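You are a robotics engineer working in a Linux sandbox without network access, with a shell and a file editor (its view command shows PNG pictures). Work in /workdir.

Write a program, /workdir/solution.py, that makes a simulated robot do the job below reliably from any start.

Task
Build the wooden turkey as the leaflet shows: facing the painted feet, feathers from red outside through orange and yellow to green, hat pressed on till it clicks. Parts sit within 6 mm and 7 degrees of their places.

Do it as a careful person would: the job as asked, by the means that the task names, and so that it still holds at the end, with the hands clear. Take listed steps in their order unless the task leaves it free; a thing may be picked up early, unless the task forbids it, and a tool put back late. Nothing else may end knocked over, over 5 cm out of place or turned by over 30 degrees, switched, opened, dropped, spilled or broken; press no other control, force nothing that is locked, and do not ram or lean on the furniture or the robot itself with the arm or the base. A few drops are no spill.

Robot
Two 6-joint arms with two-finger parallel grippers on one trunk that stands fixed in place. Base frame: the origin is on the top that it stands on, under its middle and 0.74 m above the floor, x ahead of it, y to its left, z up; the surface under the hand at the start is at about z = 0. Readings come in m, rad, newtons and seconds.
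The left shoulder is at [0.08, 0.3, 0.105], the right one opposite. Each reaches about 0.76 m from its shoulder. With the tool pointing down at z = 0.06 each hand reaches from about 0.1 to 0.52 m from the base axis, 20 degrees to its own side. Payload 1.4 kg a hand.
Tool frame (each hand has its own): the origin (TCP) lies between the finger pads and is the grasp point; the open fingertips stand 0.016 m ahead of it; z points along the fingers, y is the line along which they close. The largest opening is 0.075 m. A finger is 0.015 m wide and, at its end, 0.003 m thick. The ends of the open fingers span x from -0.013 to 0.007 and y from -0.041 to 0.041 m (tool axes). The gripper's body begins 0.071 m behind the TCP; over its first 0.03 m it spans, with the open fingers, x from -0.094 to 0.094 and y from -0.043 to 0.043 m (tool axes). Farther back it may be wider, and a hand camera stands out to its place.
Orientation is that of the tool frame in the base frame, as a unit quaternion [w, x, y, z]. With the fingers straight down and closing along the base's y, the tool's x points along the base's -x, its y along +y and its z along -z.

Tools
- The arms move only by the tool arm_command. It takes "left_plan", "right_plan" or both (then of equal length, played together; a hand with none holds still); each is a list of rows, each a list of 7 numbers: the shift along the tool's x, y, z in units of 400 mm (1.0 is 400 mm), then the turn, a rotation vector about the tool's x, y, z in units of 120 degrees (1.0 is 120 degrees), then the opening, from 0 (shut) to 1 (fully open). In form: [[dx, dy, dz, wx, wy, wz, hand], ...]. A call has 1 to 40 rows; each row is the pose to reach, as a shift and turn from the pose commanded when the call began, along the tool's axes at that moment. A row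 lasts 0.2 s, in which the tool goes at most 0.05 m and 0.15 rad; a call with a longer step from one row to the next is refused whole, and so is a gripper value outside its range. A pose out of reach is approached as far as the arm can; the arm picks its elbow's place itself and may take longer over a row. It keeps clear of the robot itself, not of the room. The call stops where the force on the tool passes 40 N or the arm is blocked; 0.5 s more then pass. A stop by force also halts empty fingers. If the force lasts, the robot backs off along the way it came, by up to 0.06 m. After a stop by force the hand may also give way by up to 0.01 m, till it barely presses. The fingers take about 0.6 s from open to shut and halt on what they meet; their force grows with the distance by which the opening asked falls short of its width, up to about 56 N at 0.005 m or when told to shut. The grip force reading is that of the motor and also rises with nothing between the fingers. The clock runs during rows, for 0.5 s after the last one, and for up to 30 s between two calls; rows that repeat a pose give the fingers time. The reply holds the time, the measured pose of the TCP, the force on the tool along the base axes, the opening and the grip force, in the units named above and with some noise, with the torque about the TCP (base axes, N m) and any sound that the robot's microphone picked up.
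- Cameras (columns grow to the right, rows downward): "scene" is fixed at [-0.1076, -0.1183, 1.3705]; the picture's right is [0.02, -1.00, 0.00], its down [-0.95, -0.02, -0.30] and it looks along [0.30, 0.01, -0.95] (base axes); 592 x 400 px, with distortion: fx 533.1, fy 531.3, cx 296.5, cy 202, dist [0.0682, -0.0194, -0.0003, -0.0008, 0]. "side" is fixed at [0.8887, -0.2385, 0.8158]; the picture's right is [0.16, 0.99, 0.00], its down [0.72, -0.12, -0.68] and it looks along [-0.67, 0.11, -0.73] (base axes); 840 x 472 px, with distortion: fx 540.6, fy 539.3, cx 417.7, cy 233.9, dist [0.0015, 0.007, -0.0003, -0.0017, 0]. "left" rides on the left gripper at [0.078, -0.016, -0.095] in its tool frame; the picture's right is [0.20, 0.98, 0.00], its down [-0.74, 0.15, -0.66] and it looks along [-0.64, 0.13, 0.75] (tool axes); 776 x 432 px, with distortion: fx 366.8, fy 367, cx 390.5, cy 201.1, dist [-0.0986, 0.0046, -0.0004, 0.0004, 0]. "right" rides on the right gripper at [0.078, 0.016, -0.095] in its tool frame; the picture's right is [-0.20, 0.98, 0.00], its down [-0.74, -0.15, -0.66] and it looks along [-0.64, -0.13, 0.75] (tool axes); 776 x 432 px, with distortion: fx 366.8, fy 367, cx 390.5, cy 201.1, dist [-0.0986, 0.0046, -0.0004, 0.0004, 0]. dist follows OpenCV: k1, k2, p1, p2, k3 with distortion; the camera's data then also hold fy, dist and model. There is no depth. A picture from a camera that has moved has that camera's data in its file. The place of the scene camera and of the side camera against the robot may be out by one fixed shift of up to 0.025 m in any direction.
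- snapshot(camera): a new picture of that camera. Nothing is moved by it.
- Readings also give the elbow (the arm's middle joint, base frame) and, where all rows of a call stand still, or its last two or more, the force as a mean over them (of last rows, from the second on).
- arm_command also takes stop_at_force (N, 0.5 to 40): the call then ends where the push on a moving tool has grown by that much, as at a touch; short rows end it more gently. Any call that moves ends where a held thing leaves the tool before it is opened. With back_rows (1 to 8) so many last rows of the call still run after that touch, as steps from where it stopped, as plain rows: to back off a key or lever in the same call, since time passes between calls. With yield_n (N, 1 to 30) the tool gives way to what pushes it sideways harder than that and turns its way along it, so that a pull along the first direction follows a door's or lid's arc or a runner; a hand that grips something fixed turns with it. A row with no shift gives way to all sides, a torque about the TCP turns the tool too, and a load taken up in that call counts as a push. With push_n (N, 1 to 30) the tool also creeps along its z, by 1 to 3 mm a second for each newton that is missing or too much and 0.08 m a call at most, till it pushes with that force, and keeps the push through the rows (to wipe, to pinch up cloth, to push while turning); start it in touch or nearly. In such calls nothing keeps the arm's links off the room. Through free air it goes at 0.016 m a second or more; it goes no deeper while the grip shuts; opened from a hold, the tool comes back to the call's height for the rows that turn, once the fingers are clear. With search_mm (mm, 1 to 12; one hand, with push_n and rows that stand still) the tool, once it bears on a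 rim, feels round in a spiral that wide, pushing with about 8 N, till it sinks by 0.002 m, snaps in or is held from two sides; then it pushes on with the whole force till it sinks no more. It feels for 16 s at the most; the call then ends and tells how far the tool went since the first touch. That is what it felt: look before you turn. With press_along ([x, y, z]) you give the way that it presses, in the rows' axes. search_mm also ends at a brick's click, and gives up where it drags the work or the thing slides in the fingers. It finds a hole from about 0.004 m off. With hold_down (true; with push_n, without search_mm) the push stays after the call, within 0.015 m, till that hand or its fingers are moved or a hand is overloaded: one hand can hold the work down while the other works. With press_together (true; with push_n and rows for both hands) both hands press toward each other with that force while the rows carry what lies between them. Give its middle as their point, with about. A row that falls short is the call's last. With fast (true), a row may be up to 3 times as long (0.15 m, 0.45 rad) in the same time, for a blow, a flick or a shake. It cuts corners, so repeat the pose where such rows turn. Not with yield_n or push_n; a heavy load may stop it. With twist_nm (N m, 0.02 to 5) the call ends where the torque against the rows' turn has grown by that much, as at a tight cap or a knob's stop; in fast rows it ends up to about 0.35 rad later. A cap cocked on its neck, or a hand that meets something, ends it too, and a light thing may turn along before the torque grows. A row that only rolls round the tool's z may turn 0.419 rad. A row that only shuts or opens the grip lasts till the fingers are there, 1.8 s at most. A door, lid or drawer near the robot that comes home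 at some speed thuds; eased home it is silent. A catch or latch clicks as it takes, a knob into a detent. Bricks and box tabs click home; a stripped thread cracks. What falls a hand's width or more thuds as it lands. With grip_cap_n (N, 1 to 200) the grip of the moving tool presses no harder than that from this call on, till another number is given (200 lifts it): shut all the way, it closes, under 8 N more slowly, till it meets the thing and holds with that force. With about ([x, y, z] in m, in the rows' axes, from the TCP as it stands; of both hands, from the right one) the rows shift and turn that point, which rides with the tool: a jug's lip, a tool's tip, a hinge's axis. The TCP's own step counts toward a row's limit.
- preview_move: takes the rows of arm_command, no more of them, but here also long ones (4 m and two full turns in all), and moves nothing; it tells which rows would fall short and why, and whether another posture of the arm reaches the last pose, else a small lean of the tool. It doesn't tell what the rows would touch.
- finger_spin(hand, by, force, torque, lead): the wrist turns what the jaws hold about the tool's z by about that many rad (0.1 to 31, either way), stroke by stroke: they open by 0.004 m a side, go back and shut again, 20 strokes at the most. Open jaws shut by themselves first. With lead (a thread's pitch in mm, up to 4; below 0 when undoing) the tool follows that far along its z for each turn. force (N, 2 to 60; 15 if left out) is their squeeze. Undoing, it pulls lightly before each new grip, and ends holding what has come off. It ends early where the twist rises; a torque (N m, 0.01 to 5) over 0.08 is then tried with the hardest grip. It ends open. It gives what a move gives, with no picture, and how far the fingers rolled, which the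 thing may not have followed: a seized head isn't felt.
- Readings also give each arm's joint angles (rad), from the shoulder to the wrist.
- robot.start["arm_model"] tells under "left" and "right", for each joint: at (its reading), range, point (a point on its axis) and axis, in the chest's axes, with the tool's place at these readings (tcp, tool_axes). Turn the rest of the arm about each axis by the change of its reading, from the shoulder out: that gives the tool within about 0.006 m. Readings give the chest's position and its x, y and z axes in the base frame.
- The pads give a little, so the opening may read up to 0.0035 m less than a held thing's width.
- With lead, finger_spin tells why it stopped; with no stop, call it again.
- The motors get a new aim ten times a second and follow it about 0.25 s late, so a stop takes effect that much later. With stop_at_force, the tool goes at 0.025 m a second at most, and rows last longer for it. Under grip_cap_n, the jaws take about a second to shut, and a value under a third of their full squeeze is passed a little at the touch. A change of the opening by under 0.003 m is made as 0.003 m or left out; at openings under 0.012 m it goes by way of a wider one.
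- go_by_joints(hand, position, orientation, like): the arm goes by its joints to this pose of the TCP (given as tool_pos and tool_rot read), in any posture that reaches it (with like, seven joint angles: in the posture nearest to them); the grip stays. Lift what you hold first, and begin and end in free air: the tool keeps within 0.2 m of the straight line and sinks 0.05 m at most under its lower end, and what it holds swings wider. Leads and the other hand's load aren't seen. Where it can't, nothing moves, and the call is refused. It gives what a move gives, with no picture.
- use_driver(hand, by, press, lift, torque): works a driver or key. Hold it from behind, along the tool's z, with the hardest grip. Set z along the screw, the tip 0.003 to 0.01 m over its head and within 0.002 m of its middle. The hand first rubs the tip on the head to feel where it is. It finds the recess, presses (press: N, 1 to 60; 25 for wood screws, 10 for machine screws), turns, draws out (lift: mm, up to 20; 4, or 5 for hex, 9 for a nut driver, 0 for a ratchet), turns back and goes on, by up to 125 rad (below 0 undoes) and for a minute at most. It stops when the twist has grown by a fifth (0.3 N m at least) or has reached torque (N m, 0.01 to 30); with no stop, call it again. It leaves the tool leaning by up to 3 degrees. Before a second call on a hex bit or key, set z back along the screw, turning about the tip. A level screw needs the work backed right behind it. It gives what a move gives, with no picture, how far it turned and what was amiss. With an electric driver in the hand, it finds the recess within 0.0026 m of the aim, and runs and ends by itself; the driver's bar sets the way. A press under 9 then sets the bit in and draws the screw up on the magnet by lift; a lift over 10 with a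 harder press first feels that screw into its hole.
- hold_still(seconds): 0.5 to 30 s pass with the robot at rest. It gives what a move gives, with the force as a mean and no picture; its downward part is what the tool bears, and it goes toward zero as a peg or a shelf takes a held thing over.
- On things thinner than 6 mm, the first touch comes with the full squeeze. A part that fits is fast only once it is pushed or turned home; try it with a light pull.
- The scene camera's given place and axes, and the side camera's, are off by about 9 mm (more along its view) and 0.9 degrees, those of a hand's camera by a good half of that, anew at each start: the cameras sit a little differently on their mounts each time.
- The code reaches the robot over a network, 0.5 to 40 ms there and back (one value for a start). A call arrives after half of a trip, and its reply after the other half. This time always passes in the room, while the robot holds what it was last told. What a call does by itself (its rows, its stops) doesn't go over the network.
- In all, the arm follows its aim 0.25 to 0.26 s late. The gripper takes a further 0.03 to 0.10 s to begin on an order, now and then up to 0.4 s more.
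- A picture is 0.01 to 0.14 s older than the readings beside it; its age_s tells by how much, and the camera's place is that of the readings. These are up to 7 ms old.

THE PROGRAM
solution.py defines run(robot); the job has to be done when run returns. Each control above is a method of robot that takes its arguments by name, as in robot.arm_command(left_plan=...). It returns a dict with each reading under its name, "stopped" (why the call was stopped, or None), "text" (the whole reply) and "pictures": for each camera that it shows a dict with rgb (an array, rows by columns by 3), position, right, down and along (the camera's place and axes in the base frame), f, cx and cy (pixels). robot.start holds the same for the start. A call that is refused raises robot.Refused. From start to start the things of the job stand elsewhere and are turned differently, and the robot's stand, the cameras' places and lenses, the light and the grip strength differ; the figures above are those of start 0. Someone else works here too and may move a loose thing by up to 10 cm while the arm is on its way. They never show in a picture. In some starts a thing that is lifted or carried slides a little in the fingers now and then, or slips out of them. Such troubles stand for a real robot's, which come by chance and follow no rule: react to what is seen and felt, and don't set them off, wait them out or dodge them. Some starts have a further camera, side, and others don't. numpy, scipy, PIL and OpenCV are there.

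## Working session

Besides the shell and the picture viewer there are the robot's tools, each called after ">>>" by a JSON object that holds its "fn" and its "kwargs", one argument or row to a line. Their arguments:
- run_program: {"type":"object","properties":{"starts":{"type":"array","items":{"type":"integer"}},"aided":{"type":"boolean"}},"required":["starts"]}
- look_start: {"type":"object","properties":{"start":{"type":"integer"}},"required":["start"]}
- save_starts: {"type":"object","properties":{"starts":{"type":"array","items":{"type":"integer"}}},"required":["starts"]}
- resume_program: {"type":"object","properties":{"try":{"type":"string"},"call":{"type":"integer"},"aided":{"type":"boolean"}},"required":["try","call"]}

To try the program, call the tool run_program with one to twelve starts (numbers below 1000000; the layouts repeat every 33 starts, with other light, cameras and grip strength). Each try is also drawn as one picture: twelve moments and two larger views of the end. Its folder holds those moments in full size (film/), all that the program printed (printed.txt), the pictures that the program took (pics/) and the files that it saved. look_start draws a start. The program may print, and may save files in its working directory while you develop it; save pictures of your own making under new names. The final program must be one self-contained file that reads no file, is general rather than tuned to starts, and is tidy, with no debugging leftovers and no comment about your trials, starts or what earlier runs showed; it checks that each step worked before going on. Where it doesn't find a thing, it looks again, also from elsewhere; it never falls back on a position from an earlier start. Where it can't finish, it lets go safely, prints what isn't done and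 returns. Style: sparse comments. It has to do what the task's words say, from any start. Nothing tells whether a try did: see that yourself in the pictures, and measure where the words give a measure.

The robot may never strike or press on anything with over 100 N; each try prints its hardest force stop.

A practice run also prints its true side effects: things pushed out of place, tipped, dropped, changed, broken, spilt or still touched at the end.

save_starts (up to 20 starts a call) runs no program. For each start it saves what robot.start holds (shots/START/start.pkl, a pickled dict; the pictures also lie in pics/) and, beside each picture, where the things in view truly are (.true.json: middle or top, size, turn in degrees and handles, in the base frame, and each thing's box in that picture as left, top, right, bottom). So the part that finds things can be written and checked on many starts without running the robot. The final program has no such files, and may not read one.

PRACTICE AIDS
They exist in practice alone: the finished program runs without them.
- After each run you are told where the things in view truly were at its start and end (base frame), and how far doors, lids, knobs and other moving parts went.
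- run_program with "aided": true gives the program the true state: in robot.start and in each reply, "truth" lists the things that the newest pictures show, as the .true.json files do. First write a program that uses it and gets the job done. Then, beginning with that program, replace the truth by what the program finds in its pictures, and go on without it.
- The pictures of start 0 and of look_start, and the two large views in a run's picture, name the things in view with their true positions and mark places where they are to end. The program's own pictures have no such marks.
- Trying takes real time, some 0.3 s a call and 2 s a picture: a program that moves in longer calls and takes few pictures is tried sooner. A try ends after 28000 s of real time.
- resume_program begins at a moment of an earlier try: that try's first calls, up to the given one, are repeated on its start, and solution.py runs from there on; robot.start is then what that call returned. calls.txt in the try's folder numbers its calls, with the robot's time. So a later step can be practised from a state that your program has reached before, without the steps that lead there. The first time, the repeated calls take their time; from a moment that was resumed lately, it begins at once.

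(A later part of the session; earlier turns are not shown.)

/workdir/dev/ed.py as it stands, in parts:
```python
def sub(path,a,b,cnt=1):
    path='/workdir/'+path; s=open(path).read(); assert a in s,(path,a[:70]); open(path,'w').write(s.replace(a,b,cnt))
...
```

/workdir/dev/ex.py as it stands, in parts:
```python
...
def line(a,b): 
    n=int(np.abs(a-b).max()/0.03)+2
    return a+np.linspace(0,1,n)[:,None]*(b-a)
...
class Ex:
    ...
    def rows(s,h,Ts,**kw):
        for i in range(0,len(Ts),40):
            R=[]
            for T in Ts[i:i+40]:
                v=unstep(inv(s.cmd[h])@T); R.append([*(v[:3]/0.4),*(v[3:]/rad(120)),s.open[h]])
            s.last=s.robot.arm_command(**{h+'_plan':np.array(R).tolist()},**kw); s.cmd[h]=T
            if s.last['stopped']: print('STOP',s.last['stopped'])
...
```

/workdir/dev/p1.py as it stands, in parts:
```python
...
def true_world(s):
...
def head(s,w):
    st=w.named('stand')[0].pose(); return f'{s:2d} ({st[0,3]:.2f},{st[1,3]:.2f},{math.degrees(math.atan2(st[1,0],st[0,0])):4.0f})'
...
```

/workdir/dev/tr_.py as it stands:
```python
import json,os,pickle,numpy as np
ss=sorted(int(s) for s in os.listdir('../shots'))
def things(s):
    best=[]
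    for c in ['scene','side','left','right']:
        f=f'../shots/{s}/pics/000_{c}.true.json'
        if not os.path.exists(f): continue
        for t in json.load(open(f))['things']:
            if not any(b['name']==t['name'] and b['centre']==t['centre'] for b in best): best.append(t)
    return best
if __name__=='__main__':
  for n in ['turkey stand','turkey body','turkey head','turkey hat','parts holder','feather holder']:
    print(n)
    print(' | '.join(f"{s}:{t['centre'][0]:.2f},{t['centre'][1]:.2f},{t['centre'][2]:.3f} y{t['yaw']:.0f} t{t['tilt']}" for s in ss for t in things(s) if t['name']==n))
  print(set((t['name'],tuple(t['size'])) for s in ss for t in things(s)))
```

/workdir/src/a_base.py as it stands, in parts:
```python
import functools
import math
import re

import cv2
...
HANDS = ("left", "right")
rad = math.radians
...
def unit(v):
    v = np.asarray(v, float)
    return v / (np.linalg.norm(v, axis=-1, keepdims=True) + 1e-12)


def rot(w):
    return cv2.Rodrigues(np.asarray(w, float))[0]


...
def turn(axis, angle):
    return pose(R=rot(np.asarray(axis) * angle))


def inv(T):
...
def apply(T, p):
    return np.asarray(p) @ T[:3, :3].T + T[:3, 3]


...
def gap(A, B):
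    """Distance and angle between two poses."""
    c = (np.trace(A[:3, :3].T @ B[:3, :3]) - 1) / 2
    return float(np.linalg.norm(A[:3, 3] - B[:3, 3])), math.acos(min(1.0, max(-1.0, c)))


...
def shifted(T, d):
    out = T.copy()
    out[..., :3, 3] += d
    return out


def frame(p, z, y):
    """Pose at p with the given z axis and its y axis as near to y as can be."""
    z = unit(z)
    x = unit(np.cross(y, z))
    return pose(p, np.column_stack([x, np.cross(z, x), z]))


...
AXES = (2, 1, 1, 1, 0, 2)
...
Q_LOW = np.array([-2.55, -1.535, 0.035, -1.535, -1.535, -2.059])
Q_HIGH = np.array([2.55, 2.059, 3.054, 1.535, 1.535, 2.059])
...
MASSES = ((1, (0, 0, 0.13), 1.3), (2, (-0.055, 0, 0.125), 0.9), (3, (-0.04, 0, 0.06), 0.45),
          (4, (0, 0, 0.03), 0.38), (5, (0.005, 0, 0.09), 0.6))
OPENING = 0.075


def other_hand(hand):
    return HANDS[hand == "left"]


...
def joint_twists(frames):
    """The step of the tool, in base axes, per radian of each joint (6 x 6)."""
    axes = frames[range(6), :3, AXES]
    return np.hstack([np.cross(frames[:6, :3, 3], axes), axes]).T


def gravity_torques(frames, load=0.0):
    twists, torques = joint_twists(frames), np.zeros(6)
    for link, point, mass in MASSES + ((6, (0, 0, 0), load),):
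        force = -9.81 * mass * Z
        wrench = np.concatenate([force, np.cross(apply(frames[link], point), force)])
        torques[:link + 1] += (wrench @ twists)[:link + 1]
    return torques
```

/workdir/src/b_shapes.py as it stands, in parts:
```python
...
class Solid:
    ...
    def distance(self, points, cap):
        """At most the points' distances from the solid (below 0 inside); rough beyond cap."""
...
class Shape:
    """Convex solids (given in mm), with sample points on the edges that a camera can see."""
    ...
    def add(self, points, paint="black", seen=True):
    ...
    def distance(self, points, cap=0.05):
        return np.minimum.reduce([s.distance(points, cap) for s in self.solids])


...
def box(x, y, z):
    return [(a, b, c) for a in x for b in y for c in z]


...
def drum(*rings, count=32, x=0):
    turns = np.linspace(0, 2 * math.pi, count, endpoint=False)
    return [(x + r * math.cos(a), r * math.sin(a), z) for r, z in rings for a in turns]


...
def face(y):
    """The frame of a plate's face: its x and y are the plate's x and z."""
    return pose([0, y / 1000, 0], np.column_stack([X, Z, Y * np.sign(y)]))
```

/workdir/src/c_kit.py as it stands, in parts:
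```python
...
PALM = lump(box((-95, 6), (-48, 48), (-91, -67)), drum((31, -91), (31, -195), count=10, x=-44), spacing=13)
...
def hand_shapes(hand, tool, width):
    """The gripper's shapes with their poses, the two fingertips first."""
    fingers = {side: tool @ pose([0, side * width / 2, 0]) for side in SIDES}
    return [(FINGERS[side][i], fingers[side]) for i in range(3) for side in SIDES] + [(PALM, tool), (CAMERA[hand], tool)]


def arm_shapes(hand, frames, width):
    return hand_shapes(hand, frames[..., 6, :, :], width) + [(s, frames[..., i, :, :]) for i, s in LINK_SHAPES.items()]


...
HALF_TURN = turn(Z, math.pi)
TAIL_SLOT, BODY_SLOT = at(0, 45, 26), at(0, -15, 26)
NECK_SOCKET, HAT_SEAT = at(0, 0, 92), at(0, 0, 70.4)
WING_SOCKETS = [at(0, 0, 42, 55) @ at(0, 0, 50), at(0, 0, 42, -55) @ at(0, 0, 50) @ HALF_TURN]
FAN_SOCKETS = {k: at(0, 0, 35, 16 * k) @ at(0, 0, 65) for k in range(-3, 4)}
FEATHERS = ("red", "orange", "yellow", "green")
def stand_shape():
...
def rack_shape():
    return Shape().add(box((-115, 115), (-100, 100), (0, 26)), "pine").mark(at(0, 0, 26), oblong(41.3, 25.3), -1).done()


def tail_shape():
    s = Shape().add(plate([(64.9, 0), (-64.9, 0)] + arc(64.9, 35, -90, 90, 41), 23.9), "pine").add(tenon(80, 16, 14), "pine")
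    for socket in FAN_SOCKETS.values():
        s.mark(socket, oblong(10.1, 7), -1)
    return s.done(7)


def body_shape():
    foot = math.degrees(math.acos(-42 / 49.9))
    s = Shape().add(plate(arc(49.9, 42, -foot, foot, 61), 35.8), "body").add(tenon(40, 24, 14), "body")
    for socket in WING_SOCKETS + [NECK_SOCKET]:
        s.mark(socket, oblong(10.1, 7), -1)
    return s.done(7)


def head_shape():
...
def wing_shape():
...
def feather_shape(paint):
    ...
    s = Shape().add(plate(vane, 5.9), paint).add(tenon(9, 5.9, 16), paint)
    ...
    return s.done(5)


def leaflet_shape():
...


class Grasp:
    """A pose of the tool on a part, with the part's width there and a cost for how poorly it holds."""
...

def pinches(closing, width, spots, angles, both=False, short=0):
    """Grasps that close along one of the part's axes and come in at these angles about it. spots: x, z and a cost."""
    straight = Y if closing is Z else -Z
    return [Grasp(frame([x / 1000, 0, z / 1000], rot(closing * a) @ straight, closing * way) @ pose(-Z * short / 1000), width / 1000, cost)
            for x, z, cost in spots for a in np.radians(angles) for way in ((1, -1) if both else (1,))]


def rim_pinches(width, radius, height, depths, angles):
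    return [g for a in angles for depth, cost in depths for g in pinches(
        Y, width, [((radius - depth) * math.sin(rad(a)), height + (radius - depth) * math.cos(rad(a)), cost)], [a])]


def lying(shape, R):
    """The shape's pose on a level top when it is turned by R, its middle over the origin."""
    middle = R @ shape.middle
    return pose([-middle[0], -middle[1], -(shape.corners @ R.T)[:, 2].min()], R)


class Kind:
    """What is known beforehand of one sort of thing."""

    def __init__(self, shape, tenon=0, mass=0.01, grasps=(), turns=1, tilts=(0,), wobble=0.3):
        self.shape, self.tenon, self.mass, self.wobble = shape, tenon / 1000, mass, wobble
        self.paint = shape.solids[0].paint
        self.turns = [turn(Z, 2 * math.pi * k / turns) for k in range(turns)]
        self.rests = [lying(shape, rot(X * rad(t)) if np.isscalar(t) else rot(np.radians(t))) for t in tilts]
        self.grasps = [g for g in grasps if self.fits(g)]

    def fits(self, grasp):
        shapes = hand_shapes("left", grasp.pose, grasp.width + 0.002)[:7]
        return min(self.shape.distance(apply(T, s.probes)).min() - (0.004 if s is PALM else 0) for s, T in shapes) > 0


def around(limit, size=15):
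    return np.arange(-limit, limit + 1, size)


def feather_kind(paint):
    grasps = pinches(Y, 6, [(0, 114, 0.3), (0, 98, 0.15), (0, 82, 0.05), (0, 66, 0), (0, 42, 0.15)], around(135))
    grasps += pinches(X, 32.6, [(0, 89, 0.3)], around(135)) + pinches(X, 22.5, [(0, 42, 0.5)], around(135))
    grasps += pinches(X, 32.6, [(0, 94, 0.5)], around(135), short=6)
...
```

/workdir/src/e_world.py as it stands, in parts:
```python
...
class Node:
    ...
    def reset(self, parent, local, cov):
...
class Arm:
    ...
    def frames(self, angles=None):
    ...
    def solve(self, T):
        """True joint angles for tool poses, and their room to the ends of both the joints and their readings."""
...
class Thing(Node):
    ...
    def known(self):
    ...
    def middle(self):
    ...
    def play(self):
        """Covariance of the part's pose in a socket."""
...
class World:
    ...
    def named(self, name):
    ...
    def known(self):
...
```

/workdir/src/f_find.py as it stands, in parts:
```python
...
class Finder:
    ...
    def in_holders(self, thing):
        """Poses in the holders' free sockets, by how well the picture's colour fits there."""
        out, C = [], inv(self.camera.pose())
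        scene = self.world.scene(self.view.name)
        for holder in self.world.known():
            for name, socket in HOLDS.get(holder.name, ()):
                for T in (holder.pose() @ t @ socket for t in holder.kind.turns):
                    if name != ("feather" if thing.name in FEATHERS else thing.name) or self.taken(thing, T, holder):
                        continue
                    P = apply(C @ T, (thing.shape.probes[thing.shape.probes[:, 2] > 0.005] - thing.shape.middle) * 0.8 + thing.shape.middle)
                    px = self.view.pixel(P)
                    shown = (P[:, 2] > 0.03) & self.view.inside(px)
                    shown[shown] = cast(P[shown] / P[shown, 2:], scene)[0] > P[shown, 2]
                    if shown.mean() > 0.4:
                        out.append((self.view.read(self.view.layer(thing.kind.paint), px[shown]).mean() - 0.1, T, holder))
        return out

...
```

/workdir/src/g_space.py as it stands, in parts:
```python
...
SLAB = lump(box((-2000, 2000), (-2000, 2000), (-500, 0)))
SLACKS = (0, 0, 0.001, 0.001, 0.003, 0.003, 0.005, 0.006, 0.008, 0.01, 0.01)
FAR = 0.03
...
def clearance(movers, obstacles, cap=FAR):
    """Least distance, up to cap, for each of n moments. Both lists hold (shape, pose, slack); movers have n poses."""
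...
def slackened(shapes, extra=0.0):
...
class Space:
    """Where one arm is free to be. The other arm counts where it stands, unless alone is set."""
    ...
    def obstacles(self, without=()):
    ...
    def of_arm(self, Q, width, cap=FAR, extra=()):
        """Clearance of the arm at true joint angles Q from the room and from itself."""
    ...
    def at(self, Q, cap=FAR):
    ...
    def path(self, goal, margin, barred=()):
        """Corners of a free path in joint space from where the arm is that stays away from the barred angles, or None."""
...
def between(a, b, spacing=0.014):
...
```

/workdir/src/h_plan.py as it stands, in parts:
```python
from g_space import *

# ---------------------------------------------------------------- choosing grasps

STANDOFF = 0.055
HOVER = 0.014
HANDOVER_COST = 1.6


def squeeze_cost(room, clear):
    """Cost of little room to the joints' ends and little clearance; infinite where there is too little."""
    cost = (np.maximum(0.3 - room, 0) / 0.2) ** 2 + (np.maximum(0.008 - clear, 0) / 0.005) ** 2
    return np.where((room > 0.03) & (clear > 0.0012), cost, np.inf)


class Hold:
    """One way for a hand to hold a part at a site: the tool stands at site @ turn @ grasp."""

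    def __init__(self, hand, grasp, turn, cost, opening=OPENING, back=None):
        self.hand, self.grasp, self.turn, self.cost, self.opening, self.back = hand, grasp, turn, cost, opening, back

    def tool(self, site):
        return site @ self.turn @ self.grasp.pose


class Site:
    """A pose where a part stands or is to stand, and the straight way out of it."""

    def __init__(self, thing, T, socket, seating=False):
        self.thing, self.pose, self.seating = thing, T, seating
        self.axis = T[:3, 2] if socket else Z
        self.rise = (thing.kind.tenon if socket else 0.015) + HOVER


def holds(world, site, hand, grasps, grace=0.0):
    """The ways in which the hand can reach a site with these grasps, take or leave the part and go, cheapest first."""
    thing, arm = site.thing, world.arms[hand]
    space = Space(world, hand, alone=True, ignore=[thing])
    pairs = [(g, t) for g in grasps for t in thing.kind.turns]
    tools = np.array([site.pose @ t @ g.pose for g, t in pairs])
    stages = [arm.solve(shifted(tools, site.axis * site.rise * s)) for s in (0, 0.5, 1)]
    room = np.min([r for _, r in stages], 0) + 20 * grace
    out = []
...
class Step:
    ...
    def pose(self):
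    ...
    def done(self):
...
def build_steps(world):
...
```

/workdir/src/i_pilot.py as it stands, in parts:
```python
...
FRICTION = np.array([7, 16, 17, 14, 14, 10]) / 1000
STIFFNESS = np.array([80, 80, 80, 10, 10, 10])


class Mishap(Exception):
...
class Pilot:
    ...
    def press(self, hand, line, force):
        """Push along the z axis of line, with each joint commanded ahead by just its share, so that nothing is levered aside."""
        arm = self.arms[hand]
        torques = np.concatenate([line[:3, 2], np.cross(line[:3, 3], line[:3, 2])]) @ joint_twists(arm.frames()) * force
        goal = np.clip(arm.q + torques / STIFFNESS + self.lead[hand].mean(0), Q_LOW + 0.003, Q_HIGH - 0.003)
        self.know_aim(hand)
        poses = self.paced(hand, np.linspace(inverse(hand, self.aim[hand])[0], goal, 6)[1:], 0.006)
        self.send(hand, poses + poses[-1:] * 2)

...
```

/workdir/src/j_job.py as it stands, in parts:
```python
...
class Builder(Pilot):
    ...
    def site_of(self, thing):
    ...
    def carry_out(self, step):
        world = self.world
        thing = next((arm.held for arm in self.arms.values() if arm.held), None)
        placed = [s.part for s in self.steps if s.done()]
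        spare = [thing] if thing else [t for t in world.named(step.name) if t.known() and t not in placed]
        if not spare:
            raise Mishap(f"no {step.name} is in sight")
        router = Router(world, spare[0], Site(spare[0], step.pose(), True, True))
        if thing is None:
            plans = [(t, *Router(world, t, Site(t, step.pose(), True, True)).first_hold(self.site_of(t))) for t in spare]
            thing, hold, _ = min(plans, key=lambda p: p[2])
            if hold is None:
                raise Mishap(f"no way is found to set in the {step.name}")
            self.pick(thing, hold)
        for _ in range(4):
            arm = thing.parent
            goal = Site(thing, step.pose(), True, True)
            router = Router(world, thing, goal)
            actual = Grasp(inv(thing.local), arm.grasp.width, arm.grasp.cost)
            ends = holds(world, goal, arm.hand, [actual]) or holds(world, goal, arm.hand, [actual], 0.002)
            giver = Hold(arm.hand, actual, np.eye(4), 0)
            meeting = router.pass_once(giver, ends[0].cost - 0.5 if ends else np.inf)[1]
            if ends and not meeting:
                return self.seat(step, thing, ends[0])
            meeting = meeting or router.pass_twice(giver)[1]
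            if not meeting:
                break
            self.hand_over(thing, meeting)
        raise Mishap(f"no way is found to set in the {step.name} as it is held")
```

```bash
cd /workdir/dev; cat > p3.py <<'E'
from p1 import *
def hd(h): return f'{(h.grasp.pose[:3,3]*1000).round()}z{(h.grasp.pose[:3,2]*10).round()}y{(h.grasp.pose[:3,1]).round()}c{h.cost:.1f}'.replace('.]',']').replace('. ',' ').replace('-0 ','0 ').replace('  ',' ')
for a in sys.argv[1:]:
    s,k=map(int,a.split(':'))
    w=true_world(s); placed=[]
    for i,st in enumerate(build_steps(w)):
        ts=[t for t in w.named(st.name) if t not in placed]
        if i==k:
            for t in ts:
                print(head(s,w),st.name,'at',t.middle()*1000,'z',t.pose()[:3,2])
                for h in HANDS:
                    hs=holds(w,Site(t,t.pose(),t.parent is not None),h,t.kind.grasps); print('  pick',h,len(hs),*[hd(x) for x in hs[:4]])
            for h in HANDS:
                hs=holds(w,Site(t,st.pose(),True,True),h,t.kind.grasps); print('  end',h,len(hs),*[hd(x) for x in hs[:3]])
            break
        t=ts[0]; t.reset(st.owner,st.socket,t.play()); placed.append(t)
E
python p3.py 4:4 8:4 11:4 13:4 14:4 52:4 11:1 21:7
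```

```text
 4 (0.35,-0.21, -15) head at [ 361. -333.   13.] z [-0.6  0.8  0. ]
  pick left 0
  pick right 0
  end left 3 [ 0 0 52]z[ 0 -10 -3]y[1 0 0]c0.8 [ 0 0 52]z[ 0 -10 -0]y[1 0 0]c1.0 [ 0 0 69]z[10 0 -3]y[0 1 0]c1.4
  end right 18 [13 0 54]z[ 5 0 -9]y[0 1 0]c0.5 [ 0 0 69]z[ 5 0 -9]y[0 1 0]c0.6 [ 0 0 69]z[ 7 0 -7]y[0 1 0]c0.7
 8 (0.35,-0.09, -38) head at [ 606. -458.    9.] z [-0.2  1.   0.2]
  pick left 0
  pick right 0
  end left 5 [13 0 54]z[ 7 0 -7]y[0 1 0]c0.7 [ 0 0 69]z[ 7 0 -7]y[0 1 0]c0.7 [ 0 0 69]z[ 9 0 -5]y[0 1 0]c0.9
  end right 6 [ 0 0 52]z[ 0 5 -9]y[-1 0 0]c0.2 [ 0 0 52]z[ 0 7 -7]y[-1 0 0]c0.4 [ 0 0 52]z[ 0 9 -5]y[-1 0 0]c0.6
11 (0.36,-0.20,  -8) head at [ 164. -408.    9.] z [-0.9  0.5  0.2]
  pick left 0
  pick right 0
  end left 3 [ 0 0 52]z[ 0 -10 -3]y[1 0 0]c0.8 [ 0 0 52]z[ 0 -10 -0]y[1 0 0]c1.0 [ 0 0 69]z[10 0 -3]y[0 1 0]c2.6
  end right 15 [13 0 54]z[ 5 0 -9]y[0 1 0]c0.5 [ 0 0 69]z[ 5 0 -9]y[0 1 0]c0.5 [ 0 0 69]z[ 7 0 -7]y[0 1 0]c0.7
13 (0.31,-0.17,  85) head at [ 432. -650.    9.] z [-0.5 -0.8  0.2]
  pick left 0
  pick right 0
  end left 5 [ 0 0 52]z[ 0 -10 -3]y[1 0 0]c0.8 [-13  0 54]z[-9 0 -5]y[ 0 -1 0]c0.9 [ 0 0 69]z[-9 0 -5]y[ 0 -1 0]c1.0
  end right 16 [ 0 0 52]z[ 0 -5 -9]y[1 0 0]c0.2 [ 0 0 52]z[ 0 -7 -7]y[1 0 0]c0.4 [ 0 0 52]z[ 0 -9 -5]y[1 0 0]c0.6
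14 (0.21,-0.06,  71) head at [ 122. -452.   12.] z [0.5 0.8 0.2]
  pick left 0
  pick right 0
  end left 11 [ 0 0 52]z[ 0 -7 -7]y[1 0 0]c0.4 [ 0 0 52]z[ 0 -9 -5]y[1 0 0]c0.7 [ 0 0 69]z[-7 0 -7]y[ 0 -1 0]c0.7
  end right 9 [ 0 0 69]z[ 5 0 -9]y[0 1 0]c0.5 [13 0 54]z[ 5 0 -9]y[0 1 0]c0.5 [ 0 0 69]z[ 7 0 -7]y[0 1 0]c0.7
52 (0.18,0.02, 112) head at [ 625. -240.    9.] z [ 0.5 -0.8  0.2]
  pick left 0
  pick right 0
  end left 9 [ 0 0 69]z[-5 0 -9]y[ 0 -1 0]c0.5 [-13  0 54]z[-5 0 -9]y[ 0 -1 0]c0.5 [ 0 0 69]z[-7 0 -7]y[ 0 -1 0]c0.7
  end right 10 [ 0 0 52]z[ 0 -5 -9]y[1 0 0]c0.5 [ 0 0 69]z[ 7 0 -7]y[0 1 0]c0.7 [13 0 54]z[ 7 0 -7]y[0 1 0]c0.7
11 (0.36,-0.20,  -8) body at [ 537. -427.   53.] z [0. 0. 1.]
  pick left 0
  pick right 0
  end left 4 [-39  0 52]z[10 0 -3]y[0 1 0]c1.9 [-23  0 55]z[ 9 0 -5]y[0 1 0]c2.1 [-25  0 49]z[10 0 -3]y[0 1 0]c2.3
  end right 16 [-7 0 67]z[ 3  0 -10]y[0 1 0]c0.5 [-13  0 65]z[ 5 0 -9]y[0 1 0]c0.7 [-10  0 81]z[ 3  0 -10]y[0 1 0]c0.8
21 (0.29,-0.13, -83) red at [381. 122.  76.] z [0. 0. 1.]
  pick left 13 [ 0 0 89]z[ 0 -7 -7]y[1 0 0]c0.6 [ 0 3 99]z[ 0 -5 -9]y[1 0 0]c0.7 [ 0  2 100]z[ 0 -3 -10]y[1 0 0]c0.7 [ 0 4 98]z[ 0 -7 -7]y[1 0 0]c0.7
  pick right 0
  end left 0
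  end right 18 [ 0 0 89]z[ 0 -5 -9]y[1 0 0]c0.4 [ 0 0 89]z[ 0 -7 -7]y[1 0 0]c0.6 [ 0 3 99]z[ 0 -5 -9]y[1 0 0]c0.6
```

```bash
cd /workdir/dev; cat > p4.py <<'E'
from p1 import *
np.set_printoptions(precision=2)
names='t0 t1 m0 m1 r0 r1 palm cam l1 l2 l3'.split()
def why(w,site,hand,grasps,top=4):
    arm=w.arms[hand]; t=site.thing; sp=Space(w,hand,alone=True,ignore=[t]); rows=[]
    obs=sp.obstacles(); on=['table','pole','foot','wallL','wallR','back']+[x.name for x in sp.things]
    for g in grasps:
      for tu in t.kind.turns[:2]:
        T=site.pose@tu@g.pose; Q,room=arm.solve(np.array([T,shifted(T,site.axis*site.rise),T@pose(-Z*0.033)]))
        if room.min()<-0.25 or T[2,2]>0.5: continue
        sh=slackened(arm_shapes(hand,arm.frames(Q),min(g.width+0.008,0.075)))
        D=np.array([[clearance([m],[o],0.02).min() for o in obs] for m in sh]); k=np.unravel_index(D.argmin(),D.shape)
        full=sp.of_arm(Q,g.width,0.02).min()
        rows.append((min(room.min()/20,full),f'   {(g.pose[:3,3]*1000).round()} z{g.pose[:3,2].round(1)} y{g.pose[:3,1].round(1)} room{room} q{Q[0]} clear {D.min()*1000:.1f} {names[k[0]]}-{on[k[1]]} all {full*1000:.1f}'))
    for _,r in sorted(rows,key=lambda r:-r[0])[:top]: print(r)
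if __name__=='__main__':
  for a in sys.argv[1:]:
    s,k=map(int,a.split(':'))
    w=true_world(s); placed=[]
    for i,st in enumerate(build_steps(w)):
        ts=[t for t in w.named(st.name) if t not in placed]; t=ts[0]
        if i==k:
            print(head(s,w),st.name,'at',t.middle()*1000,'z',t.pose()[:3,2])
            why(w,Site(t,t.pose(),t.parent is not None),'right',t.kind.grasps)
            break
        t.reset(st.owner,st.socket,t.play()); placed.append(t)
E
python p4.py 4:4 8:4 11:4 13:4 14:4 52:4 11:1
```

```text
 4 (0.35,-0.21, -15) head at [ 361. -333.   13.] z [-0.62  0.79  0.  ]
   [-13.   0.  54.] z[0.9 0.  0.5] y[0. 1. 0.] room[-0.07 -0.14 -0.12] q[-0.75  0.99  2.12  1.61 -1.21  1.57] clear -100.0 l3-table all -7.1
   [ 0.  0. 52.] z[ 0.  1. -0.] y[1. 0. 0.] room[0.66 0.55 0.53] q[-0.16  0.27  1.99  0.88  0.    0.75] clear -10.9 cam-body all -7.5
   [ 0.  0. 14.] z[ 0.  1. -0.] y[1. 0. 0.] room[0.61 0.51 0.5 ] q[-0.23  0.37  1.86  0.91  0.    0.68] clear -7.5 t0-table all -7.5
   [ 0.  0. 14.] z[ 0.   1.  -0.3] y[1. 0. 0.] room[0.71 0.68 0.68] q[-0.14  0.2   2.06  0.68  0.18  0.75] clear -8.4 t0-table all -8.4
 8 (0.35,-0.09, -38) head at [ 606. -458.    9.] z [-0.15  0.97  0.21]
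   [-13.   0.  54.] z[-0.9  0.  -0.5] y[ 0. -1.  0.] room[0.33 0.41 0.25] q[-0.08  0.88  2.   -1.2   0.27 -1.36] clear -27.0 palm-table all -8.5
   [ 0.  0. 69.] z[-0.9  0.  -0.5] y[ 0. -1.  0.] room[0.29 0.38 0.21] q[-0.06  0.84  2.08 -1.24  0.3  -1.36] clear -23.9 palm-table all -8.6
   [ 0.  0. 69.] z[-1.   0.  -0.3] y[ 0. -1.  0.] room[0.15 0.24 0.05] q[-0.16  0.85  2.16 -1.38 -0.06 -1.37] clear -27.4 palm-table all -9.2
   [ 0.  0. 10.] z[-1.   0.  -0.3] y[0. 1. 0.] room[0.24 0.3  0.14] q[-0.49  1.03  1.9  -1.3  -0.39  1.75] clear -57.5 palm-table all -9.3
11 (0.36,-0.20,  -8) head at [ 164. -408.    9.] z [-0.86  0.47  0.21]
   [ 0.  0. 52.] z[ 0.  -1.   0.3] y[-1.  0.  0.] room[0.38 0.26 0.24] q[-0.69  0.2   2.25  1.15  0.08 -0.16] clear -4.5 r1-rack all -4.5
   [ 0.  0. 14.] z[ 0. -1. -0.] y[-1.  0.  0.] room[0.55 0.42 0.41] q[-0.69  0.08  2.28  0.99  0.04 -0.18] clear -5.9 t0-table all -5.9
   [ 0.  0. 14.] z[ 0.  -1.  -0.3] y[-1.  0.  0.] room[0.59 0.58 0.56] q[-0.73 -0.19  2.46  0.82 -0.01 -0.22] clear -5.0 t0-table all -5.9
   [ 0.  0. 14.] z[ 0.  -1.   0.3] y[-1.  0.  0.] room[0.37 0.26 0.24] q[-0.67  0.34  2.11  1.16  0.07 -0.14] clear -12.4 r1-rack all -6.3
13 (0.31,-0.17,  85) head at [ 432. -650.    9.] z [-0.52 -0.83  0.21]
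   [ 0.  0. 52.] z[ 0.  -0.9  0.5] y[1. 0. 0.] room[ 0.07 -0.   -0.  ] q[-0.64  1.02  0.78  1.26  0.73  1.46] clear 3.3 t1-table all 3.3
   [ 0.  0. 52.] z[ 0. -1. -0.] y[-1.  0.  0.] room[ 0.04 -0.05 -0.06] q[-0.64  1.05  0.72  1.35  0.21 -1.66] clear 2.0 t0-table all 2.0
   [ 0.  0. 52.] z[ 0.  -1.   0.3] y[-1.  0.  0.] room[0.09 0.04 0.03] q[-0.57  1.05  0.83  1.26  0.47 -1.58] clear -4.5 r1-rack all -4.5
   [ 0.  0. 14.] z[ 0.  -0.9  0.5] y[1. 0. 0.] room[ 0.06 -0.01 -0.03] q[-0.57  1.04  0.77  1.32  0.73  1.56] clear -4.6 t0-table all -4.6
14 (0.21,-0.06,  71) head at [ 122. -452.   12.] z [0.51 0.84 0.17]
   [ 0.  0. 52.] z[ 0.  -1.  -0.3] y[-1.  0.  0.] room[0.52 0.48 0.46] q[-1.22 -0.35  2.52  0.92  0.07  0.89] clear 0.7 t1-rack all 0.5
   [ 0.  0. 52.] z[ 0.  -0.9 -0.5] y[-1.  0.  0.] room[0.42 0.42 0.4 ] q[-0.98 -0.51  2.6   0.89  0.31  1.11] clear -0.2 t1-rack all -0.4
   [ 0.  0. 52.] z[ 0. -1. -0.] y[-1.  0.  0.] room[0.55 0.42 0.4 ] q[-1.39 -0.13  2.42  0.98 -0.11  0.71] clear -0.4 t1-rack all -0.6
   [ 0.  0. 14.] z[ 0.  -1.  -0.3] y[-1.  0.  0.] room[0.59 0.56 0.54] q[-1.37 -0.23  2.47  0.84  0.06  0.74] clear -1.6 t0-table all -1.6
52 (0.18,0.02, 112) head at [ 625. -240.    9.] z [ 0.5  -0.84  0.21]
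   [13.  0. 54.] z[ 0.9  0.  -0.5] y[0. 1. 0.] room[0.23 0.24 0.23] q[-0.21  1.23  1.11 -0.43 -1.25  1.07] clear -27.0 palm-table all -7.8
   [ 0.  0. 69.] z[ 0.9  0.  -0.5] y[0. 1. 0.] room[0.23 0.23 0.2 ] q[-0.25  1.22  1.09 -0.37 -1.28  1.03] clear -23.9 palm-table all -8.1
   [ 0.  0. 69.] z[ 1.   0.  -0.3] y[0. 1. 0.] room[0.41 0.42 0.45] q[-0.24  1.12  1.45 -0.89 -1.03  1.28] clear -27.4 palm-table all -9.2
   [ 0.  0. 10.] z[ 1.   0.  -0.3] y[ 0. -1.  0.] room[0.18 0.23 0.12] q[-0.03  0.99  2.01 -1.35 -0.82 -1.83] clear -57.5 palm-table all -9.3
11 (0.36,-0.20,  -8) body at [ 537. -427.   53.] z [0. 0. 1.]
   [-2.  0. 36.] z[-0.3  0.  -1. ] y[0. 1. 0.] room[ 0.07 -0.02 -0.04] q[-0.43  0.96  0.79  1.4  -0.26  1.56] clear -0.1 t1-leaflet all -1.7
   [ 5.  0. 51.] z[-0.5  0.  -0.9] y[0. 1. 0.] room[ 0.06 -0.05 -0.1 ] q[-0.52  1.    0.76  1.44 -0.52  1.46] clear 3.0 t1-leaflet all 1.4
   [-3.  0. 37.] z[-0.5  0.  -0.9] y[0. 1. 0.] room[0.1  0.03 0.01] q[-0.5   0.99  0.84  1.36 -0.52  1.48] clear -4.3 t1-leaflet all -5.9
   [ 7.  0. 49.] z[-0.7  0.  -0.7] y[0. 1. 0.] room[ 0.06 -0.05 -0.15] q[-0.58  1.08  0.76  1.46 -0.77  1.35] clear 2.8 t1-leaflet all 1.2
```

```bash
cd /workdir/dev; cp -r ../src /tmp/src_bak1; python - <<'E'
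from ed import *
sub('src/a_base.py','import functools\n','import functools\nimport heapq\nimport itertools\n')
between('src/a_base.py','def gravity_torques',None,'''def joint_loads(frames, point, force):
    """The torques about the joints of a force at a point."""
    axes = np.stack([frames[..., i, :3, a] for i, a in enumerate(AXES)], -2)
    return (axes * np.cross(point - frames[..., :6, :3, 3], force)).sum(-1)


def gravity_torques(frames, load=0.0):
    torques = np.zeros(6)
    for link, point, mass in MASSES + ((6, (0, 0, 0), load),):
        torques[:link + 1] += joint_loads(frames, apply(frames[link], point), -9.81 * mass * Z)[:link + 1]
    return torques
''')
sub('src/a_base.py','OPENING = 0.075\n','STIFFNESS = np.array([80, 80, 80, 10, 10, 10])\nOPENING = 0.075\n')
sub('src/i_pilot.py','STIFFNESS = np.array([80, 80, 80, 10, 10, 10])\n','')
sub('src/i_pilot.py','''        torques = np.concatenate([line[:3, 2], np.cross(line[:3, 3], line[:3, 2])]) @ joint_twists(arm.frames()) * force
''','''        torques = joint_loads(arm.frames(), line[:3, 3], -force * line[:3, 2])
''')
sub('src/i_pilot.py','Push along the z axis of line,','Push down the z axis of line,')

between('src/c_kit.py','def pinches(',None,'''def pinches(closing, width, spots, angles, both=False, short=0):
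    """Grasps that close along an axis of the part and come in at these angles about it. spots: x, z and a cost."""
    straight = np.cross(closing, -Y if closing[1] == 0 else X)
    straight = straight * (-1 if straight[2] > 0 else 1)
    return [Grasp(frame([x / 1000, 0, z / 1000], rot(closing * a) @ straight, closing * way) @ pose(-Z * short / 1000), width / 1000, cost)
            for x, z, cost in spots for a in np.radians(angles) for way in ((1, -1) if both else (1,))]


def flat_pinches(closing, width, spots, thickness, both=False):
    """Grasps across a plate that lies on a top, with the fingertips down to its far face."""
    return [g for a in around(45) for g in pinches(
        closing, width, spots, [a - 90, a + 90], both, 15.4 - (thickness / 2 - 6.6 * abs(math.sin(rad(a)))) / math.cos(rad(a)))]


def rim_pinches(width, radius, height, depths, angles):
    return [g for a in angles for depth, cost in depths for g in pinches(
        Y, width, [((radius - depth) * math.sin(rad(a)), height + (radius - depth) * math.cos(rad(a)), cost)], [a])]


def around(limit, size=15):
    return np.arange(-limit, limit + 1, size)


def lying(shape, R):
    """The shape's pose on a level top when it is turned by R, its middle over the origin."""
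    middle = R @ shape.middle
    return pose([-middle[0], -middle[1], -(shape.corners @ R.T)[:, 2].min()], R)


class Kind:
    """What is known beforehand of one sort of thing. Its tenon is so long and goes so deep into its socket."""

    def __init__(self, shape, tenon=0, depth=0, mass=0.01, grasps=(), turns=1, tilts=(0,), wobble=0.3):
        self.shape, self.tenon, self.depth, self.mass, self.wobble = shape, tenon / 1000, depth / 1000, mass, wobble
        self.paint = shape.solids[0].paint
        self.turns = [turn(Z, 2 * math.pi * k / turns) for k in range(turns)]
        self.rests = [lying(shape, rot(X * rad(t)) if np.isscalar(t) else rot(np.radians(t))) for t in tilts]
        self.grasps = [g for g in grasps if self.fits(g)]

    def fits(self, grasp):
        shapes = hand_shapes("left", grasp.pose, grasp.width + 0.002)[:7]
        return min(self.shape.distance(apply(T, s.probes)).min() - (0.004 if s is PALM else 0) for s, T in shapes) > 0

    def home(self, mouth):
        return mouth @ pose(Z * (self.tenon - self.depth))


TAIL_GRASPS = rim_pinches(24, 65, 35, [(58, 0.2), (42, 0), (26, 0.05), (10, 0.3)], around(90))
BODY_GRASPS = (rim_pinches(36, 50, 42, [(56, 0.2), (40, 0), (24, 0.05), (10, 0.3)], around(105))
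               + pinches(X, 40, [(0, -8.5, 1.0)], [-135, -120, -105, -90, 90, 105, 120, 135]))
WING_GRASPS = (pinches(Y, 6, [(-3, 19, 0.1), (4, 21, 0), (18, 20, 0.2), (33, 17, 0.5), (48, 14, 0.7)], around(165), both=True)
               + pinches(Z, 32.4, [(15, 16.2, 0.6)], [-120, -90, -60, 60, 90, 120], both=True)
               + flat_pinches(Z, 32.4, [(15, 16.2, 0.8)], 6, both=True))
HEAD_GRASPS = (pinches(Y, 16, [(0, 69, 0.4), (13, 54, 0.4), (-13, 54, 0.4), (0, 10, 0.3)], around(135), both=True)
               + pinches(X, 19.5, [(0, 14, 0.2)], around(135), both=True)
               + flat_pinches(X, 19.5, [(0, 14, 0.4)], 12, both=True)
               + [g for a in around(40, 20) for closing in [rot(Y * rad(a)) @ X] for g in
                  pinches(closing, 42, [(0, 52, 0.1 + abs(a) / 200)], around(135), both=True)
                  + flat_pinches(closing, 42, [(0, 52, 0.3 + abs(a) / 200)], 14, both=True)])
HAT_GRASPS = pinches(Y, 27.5, [(0, 21, 0)], around(105, 7.5)) + pinches(Y, 44, [(0, 1.5, 0.8)], 180 + around(45), short=9)
FEATHER_GRASPS = (pinches(Y, 6, [(0, 114, 0.3), (0, 98, 0.15), (0, 82, 0.05), (0, 66, 0), (0, 42, 0.15), (0, 20, 0.3)], around(135))
                  + pinches(X, 32.6, [(0, 89, 0.3)], around(135)) + pinches(X, 32.6, [(0, 94, 0.5)], around(135), short=6)
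                  + pinches(X, 28.8, [(0, 58, 0.5)], around(135)) + pinches(X, 22.5, [(0, 42, 0.5)], around(135))
                  + flat_pinches(X, 32.6, [(0, 89, 0.8)], 5.9) + flat_pinches(X, 22.5, [(0, 42, 1.0)], 5.9))

KINDS = {
    "stand": Kind(stand_shape()),
    "rack": Kind(rack_shape(), turns=2),
    "quiver": Kind(Shape().add(box((-105, 105), (-65, 65), (0, 22)), "pine").done(), turns=2),
    "leaflet": Kind(leaflet_shape()),
    "tail": Kind(tail_shape(), 14, 14, 0.17, TAIL_GRASPS, 2, (0, 90)),
    "body": Kind(body_shape(), 14, 14, 0.17, BODY_GRASPS, 2, (0, 90), 1.0),
    "wing": Kind(wing_shape(), 20.7, 19.2, 0.01, WING_GRASPS, 1, (90, -90), 1.0),
    "head": Kind(head_shape(), 20.4, 19.1, 0.02, HEAD_GRASPS, 1, (77.5, -90), 8.0),
    "hat": Kind(Shape().add(drum((22, 0), (22, 3))).add(drum((14.6, 3), (12, 29.7))).done(4), 9, 8.6, 0.01, HAT_GRASPS, 24, (0, 180, 110.5)),
    **{paint: Kind(feather_shape(paint), 16, 19.3, 0.01, FEATHER_GRASPS, 2, (90,), 1.5) for paint in FEATHERS}}

# Where a part stands in another thing; that thing's symmetry gives the rest.
SOCKETS = {
    "rack": [("tail", at(-40, 75, 26)), ("wing", at(30, -75, 26)), ("wing", at(-30, -75, 26) @ HALF_TURN),
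             ("body", at(0, 0, 26)), ("head", at(85, 75, 26)), ("head", at(85, 75, 26) @ HALF_TURN)],
    "quiver": [("feather", at(x, y, 21)) for y, xs in ((-45, (-54, 0, 54)), (45, (-81, -27, 27, 81))) for x in xs],
    "stand": [("tail", TAIL_SLOT), ("body", BODY_SLOT)],
    "body": [("wing", KINDS["wing"].home(WING_SOCKETS[0])), ("head", KINDS["head"].home(NECK_SOCKET))],
    "head": [("hat", KINDS["hat"].home(HAT_SEAT))],
    "tail": [("feather", KINDS["red"].home(FAN_SOCKETS[k])) for k in range(4)]}
''')
sub('src/f_find.py','HOLDS.get','SOCKETS.get')
open('/workdir/src/h_plan.py','w').write('''from g_space import *

# ---------------------------------------------------------------- choosing grasps

STANDOFF = 0.055
HOVER = 0.014
HANDOVER_COST = 1.6
HANDOVER_GAPE = 0.02
HAT_FORCES = range(6, 37, 3)
SQUARE = [(np.eye(4), 0)]
ASKEW = SQUARE + [(pose(-0.003 * Z, rot(axis * rad(a * way))), a / 10) for axis, a in ((X, 7), (X, 14), (Z, 18)) for way in (1, -1)]


def squeeze_cost(room, clear):
    """Cost of little room to the joints' ends and little clearance; infinite where there is too little."""
    cost = (np.maximum(0.3 - room, 0) / 0.2) ** 2 + (np.maximum(0.008 - clear, 0) / 0.005) ** 2
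    return np.where((room > 0.03) & (clear > 0.0012), cost, np.inf)


class Hold:
    """One way for a hand to hold a part at a site: the tool stands at site @ turn @ grasp, and comes and goes by back."""

    def __init__(self, hand, grasp, turn, cost, opening=OPENING, back=None):
        self.hand, self.grasp, self.turn, self.cost, self.opening, self.back = hand, grasp, turn, cost, opening, back

    def tool(self, site):
        return site @ self.turn @ self.grasp.pose


class Site:
    """A pose where a part stands or is to stand, and the straight way out of it."""

    def __init__(self, thing, T, socket, seating=False):
        self.thing, self.pose, self.socket, self.seating = thing, T, socket, seating
        self.axis = T[:3, 2] if socket else Z
        self.rise = max(thing.kind.tenon, thing.kind.depth) + HOVER if socket else 0.012
        self.force = 24 if seating and thing.name == "hat" else 0


def holds(world, site, hand, grasps, grace=0.0, skews=SQUARE):
    """The ways in which the hand can reach a site with these grasps, take or leave the part and go, cheapest first."""
    thing, arm = site.thing, world.arms[hand]
    space = Space(world, hand, alone=True, ignore=[thing])
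    options = [Hold(hand, g, t @ g.pose @ skew_ @ inv(g.pose), g.cost + cost) for g in grasps for t in thing.kind.turns for skew_, cost in skews]
    tools = np.array([h.tool(site.pose) for h in options])
    stages = [arm.solve(shifted(tools, site.axis * site.rise * s)) for s in (0, 0.5, 1)]
    room = np.min([r for _, r in stages], 0) + 20 * grace
    if site.force:
        pressed = stages[0][0] + joint_loads(arm.frames(stages[0][0]), site.pose[:3, 3], -site.force * site.axis) / STIFFNESS
        room = np.minimum(room, np.minimum(pressed - Q_LOW, Q_HIGH - pressed).min(1) + 0.1)
    slant = (1 + tools[:, :3, 2] @ site.axis) * (0.9 if site.seating else 0.3)
    out = []
    for width in {g.width for g in grasps}:
        k = np.flatnonzero((room > 0.03) & [h.grasp.width == width for h in options])
        clear = np.full(len(k), 0.012)
        for Q, _ in stages:
            if len(k):
                clear = np.minimum(clear, space.of_arm(Q[k], width, 0.012) + grace)
                k, clear = k[clear > 0.0012], clear[clear > 0.0012]
        best = np.full(len(k), np.inf)
        for gape in (0.03, 0.016, 0.008) + ((0.004,) if site.seating else ()):
            opening = min(width + gape, OPENING)
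            for way, length in ((0, STANDOFF), (1, STANDOFF), (0, 0.6 * STANDOFF), (6, STANDOFF), (1, 0.6 * STANDOFF)):
                j = np.flatnonzero(best > squeeze_cost(room[k], clear) + 1.0)
                if not len(j):
                    continue
                T = tools[k[j]]
                back = unit(-T[:, :3, 2] + way * 1.5 * site.axis) * length
                solved = [arm.solve(shifted(T, back * s)) for s in (0, 0.3, 0.6, 1)]
                free = space.of_arm(np.concatenate([q for q, _ in solved]), opening, 0.012, [(thing.shape, site.pose, -0.002)])
                free = free.reshape(4, -1).min(0) + grace
                costs = squeeze_cost(np.minimum(room[k[j]], solved[-1][1] + 0.06 + 20 * grace), np.minimum(clear[j], free))
                costs += 0.1 * min(way, 2) + 10 * (STANDOFF - length) + 8 * (0.03 - gape)
                for i, cost, b in zip(j, costs, back):
                    if cost < best[i]:
                        best[i], options[k[i]].opening, options[k[i]].back = cost, opening, b
        for i, cost in zip(k, best):
            options[i].cost += cost + slant[i]
            out += [options[i]] * bool(np.isfinite(cost))
    return sorted(out, key=lambda h: h.cost)


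class Meeting:
    """A pose of the part at which one hand passes it to the other."""

    def __init__(self, site, giver, taker):
        self.site, self.giver, self.taker = site, giver, taker


def coming(hand, T, width):
    """The open gripper's shapes on its way to the poses T."""
    backed = np.concatenate([T @ pose(-Z * d) for d in (0, 0.02, 0.04)])
    return slackened(hand_shapes(hand, backed, min(width + HANDOVER_GAPE, OPENING)))


def apart(hold, others):
    """Clearance between a gripper and others of one width on the same part, whichever of the two comes or goes."""
    hand, width = others[0].hand, others[0].grasp.width
    T = inv(np.array([h.tool(np.eye(4)) for h in others])) @ hold.tool(np.eye(4))
    out = clearance(coming(hand, inv(T), width), slackened(hand_shapes(hold.hand, np.eye(4), hold.grasp.width)), 0.012).reshape(3, -1).min(0)
    k = np.flatnonzero(out > 0.003)
    if len(k):
        leaving = clearance(coming(hold.hand, T[k], hold.grasp.width), slackened(hand_shapes(hand, np.eye(4), width)), 0.012)
        out[k] = np.minimum(out[k], leaving.reshape(3, -1).min(0))
    return out


def meeting(world, thing, giver, taker):
    """A pose of the part that both hands reach well, or None."""
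    count, rng = 3000, world.rng
    sites = np.tile(np.eye(4), (count, 1, 1))
    sites[:, :3, :3] = Rotation.random(count, rng).as_matrix()
    sites[:, :3, 3] = rng.uniform([0.2, -0.14, 0.2], [0.46, 0.14, 0.42], (count, 3))
    k, room, angles = np.arange(count), np.full(count, 0.45), {}
    for hold in (giver, taker):
        for back in (0, STANDOFF):
            q, r = world.arms[hold.hand].solve(hold.tool(sites[k]) @ pose(-Z * back))
            angles[hold.hand, back] = np.zeros((count, 6))
            angles[hold.hand, back][k], room[k] = q, np.minimum(room[k], r)
            k = k[room[k] > 0.1]
    k = k[np.argsort(-room[k] + 0.3 * sites[k, 2, 3])[:14]]
    if not len(k):
        return None
    clear = np.full(len(k), 0.025)
    for hold, other in ((giver, taker), (taker, giver)):
        space = Space(world, hold.hand, alone=True, ignore=[thing])
        standing = slackened(space.other.shapes(angles[other.hand, 0][k]))
        for back in (0, STANDOFF):
            Q = angles[hold.hand, back][k]
            clear = np.minimum(clear, space.of_arm(Q, hold.grasp.width + HANDOVER_GAPE, 0.025))
            clear = np.minimum(clear, clearance(slackened(space.arm.shapes(Q))[8:], standing, 0.025))
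        clear = np.minimum(clear, clearance([(thing.shape, sites[k], 0)], space.obstacles() + standing[8:], 0.025))
    best = np.argmax(np.minimum(clear, 0.02) * 20 + room[k] - 9 * (clear < 0.01))
    return Meeting(sites[k[best]], giver, taker) if clear[best] >= 0.01 else None


def givers(thing, taker, grasps):
    """Holds of the other hand from which the taker can have the part, each at the cost of that hand-over."""
    turns = thing.kind.turns[::max(1, len(thing.kind.turns) // 4)]
    options = [Hold(other_hand(taker.hand), g, t, g.cost + HANDOVER_COST) for g in grasps for t in turns
               if (t @ g.pose)[:3, 2] @ taker.grasp.pose[:3, 2] < 0.5]
    for width in {h.grasp.width for h in options}:
        group = [h for h in options if h.grasp.width == width]
        for hold, clear in zip(group, apart(taker, group)):
            hold.cost += float(squeeze_cost(1, clear - 0.002))
    return [h for h in options if np.isfinite(h.cost)]


class Route:
    """How a part gets from a first hold, through any meetings of the hands, to the hold that sets it in."""

    def __init__(self, cost, thing, first, meetings, last):
        self.cost, self.thing, self.first, self.meetings, self.last = cost, thing, first, meetings, last


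def route(world, starts, ends):
    """The cheapest route found from any of the starts (pairs of part and hold) to any of the ends, or None."""
    firsts = {}
    for thing, hold in sorted(starts, key=lambda s: s[1].cost):
        firsts.setdefault((hold.hand, hold.grasp), (thing, hold))
    if not firsts:
        return None
    sample, heap, settled, order = starts[0][0], [], set(), itertools.count()
    least = {hand: min((h.cost for _, h in starts if h.hand == hand), default=np.inf) for hand in HANDS}
    grasps = {hand: list(dict.fromkeys(sample.kind.grasps + [g for h, g in firsts if h == hand])) for hand in HANDS}

    def push(cost, hold, taker, meetings, last):
        passes = min(least[other_hand(hold.hand)] + 1.5 * HANDOVER_COST, least[hold.hand] + 3 * HANDOVER_COST)
        first = firsts.get((hold.hand, hold.grasp))
        if first:
            heapq.heappush(heap, (cost + first[1].cost - hold.grasp.cost, next(order), cost, hold, taker, meetings, last, first))
        heapq.heappush(heap, (cost + passes, next(order), cost, hold, taker, meetings, last, None))

    for end in ends:
        push(end.cost, end, None, [], end)
    for _ in range(400):
        while heap and (heap[0][3].hand, heap[0][3].grasp) in settled and not heap[0][-1]:
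            heapq.heappop(heap)
        if not heap or len(settled) > 45:
            break
        total, _, cost, hold, taker, meetings, last, first = heapq.heappop(heap)
        plain = Hold(hold.hand, hold.grasp, np.eye(4), 0)
        if taker:
            opening = min(taker.grasp.width + HANDOVER_GAPE, OPENING)
            meetings = [meeting(world, sample, plain, Hold(taker.hand, taker.grasp, inv(hold.turn), 0, opening))] + meetings
        if None in meetings:
            continue
        if first:
            return Route(total, *first, meetings, last)
        settled.add((hold.hand, hold.grasp))
        for giver in givers(sample, plain, grasps[other_hand(hold.hand)]):
            push(cost + giver.cost, giver, plain, meetings, last)
    return None


class Step:
    """One step of the leaflet: a kind of part goes into a socket of another."""

    def __init__(self, world, name, owner, mouth):
        self.world, self.name, self.kind, self.owner = world, name, KINDS[name], owner
        self.socket, self.failures = self.kind.home(mouth), 0

    def pose(self):
        return self.owner.pose() @ self.socket

    def part(self):
        """The part that sits in this place, if any."""
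        for thing in self.world.named(self.name):
            if thing.known() and thing.parent is self.owner:
                shift = np.linalg.norm(thing.middle() - apply(self.pose(), thing.shape.middle))
                if shift < 0.0055 and min(gap(thing.local @ t, self.socket)[1] for t in self.kind.turns) < rad(6.5 if self.name != "hat" else 10):
                    return thing
        return None

    def ends(self, thing, hand, grasps, grace=0.0):
        return holds(self.world, Site(thing, self.pose(), True, True), hand, grasps, grace)

    def route_from_rest(self, parts):
        """The best route for one of these parts from where it is; fingers may come askew to a loose one if need be."""
        ends = [h for hand in HANDS for h in self.ends(parts[0], hand, self.kind.grasps)]
        best = None
        for grace, skews in ((0, SQUARE), (0, ASKEW), (0.002, ASKEW)):
            if best is None or best.first.cost > 2.5 and not grace:
                starts = [(t, h) for t in parts for hand in HANDS
                          for h in holds(self.world, t.site(), hand, self.kind.grasps, grace, SQUARE if t.parent else skews)]
                best = route(self.world, starts, ends) or best
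        return best

    def route_from_hand(self, arm):
        thing = arm.held
        actual = Grasp(inv(thing.local), arm.grasp.width, arm.grasp.cost)
        start = [(thing, Hold(arm.hand, actual, np.eye(4), actual.cost))]
        direct = self.ends(thing, arm.hand, [actual]) or self.ends(thing, arm.hand, [actual], 0.002)
        return route(self.world, start, direct + [h for hand in HANDS for h in self.ends(thing, hand, self.kind.grasps)])


def build_steps(world):
    stand, tail, body, head = (world.named(n)[0] for n in ("stand", "tail", "body", "head"))
    steps = [("tail", stand, TAIL_SLOT), ("body", stand, BODY_SLOT)] + [("wing", body, s) for s in WING_SOCKETS]
    steps += [("head", body, NECK_SOCKET), ("hat", head, HAT_SEAT)]
    steps += [(FEATHERS[3 - abs(k)], tail, FAN_SOCKETS[k]) for k in (-3, 3, -2, 2, -1, 1, 0)]
    return [Step(world, *s) for s in steps]
'''.replace('t.site()','site_of(t)').replace('''def holds(''','''def site_of(thing):
    return Site(thing, thing.pose(), thing.parent is not None)


def holds('''))
sub('src/g_space.py','SLACKS = (0, 0,','SLACKS = (0, 0,')
E
cat > p2.py <<'E'
from p1 import *
for s in map(int,sys.argv[1:]):
    w=true_world(s); t0=time.time(); line=head(s,w); placed=[]
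    for st in build_steps(w):
        ts=[t for t in w.named(st.name) if t not in placed]; r=st.route_from_rest(ts)
        line+=f' {st.name[:2]}:'+('NONE' if r is None else f'{r.first.hand[0].upper()}{">"*len(r.meetings)}{r.cost:.1f}'); t=r.thing if r else ts[0]
        t.reset(st.owner,st.socket,t.play()); placed.append(t)
    print(line,f'{time.time()-t0:.0f}s',flush=True)
E
python - <<'E'
import sys,time; sys.path.insert(0,'/workdir/src'); t=time.time()
from c_kit import *
print(time.time()-t,{k:len(v.grasps) for k,v in KINDS.items()})
for c in (X,Y,Z,rot(Y*0.7)@X): print(c.round(2),[g.pose[:3,2].round(2) for g in pinches(c,1,[(0,0,0)],[0,90])])
E
```

```text
7.051712989807129 {'stand': 0, 'rack': 0, 'quiver': 0, 'leaflet': 0, 'tail': 52, 'body': 61, 'wing': 252, 'head': 328, 'hat': 30, 'red': 179, 'orange': 179, 'yellow': 179, 'green': 179}
[1. 0. 0.] [array([ 0.,  0., -1.]), array([ 0.,  1., -0.])]
[0. 1. 0.] [array([ 0.,  0., -1.]), array([-1.,  0., -0.])]
[0. 0. 1.] [array([1., 0., 0.]), array([0., 1., 0.])]
[ 0.76  0.   -0.64] [array([-0.64,  0.  , -0.76]), array([-0.,  1., -0.])]
```

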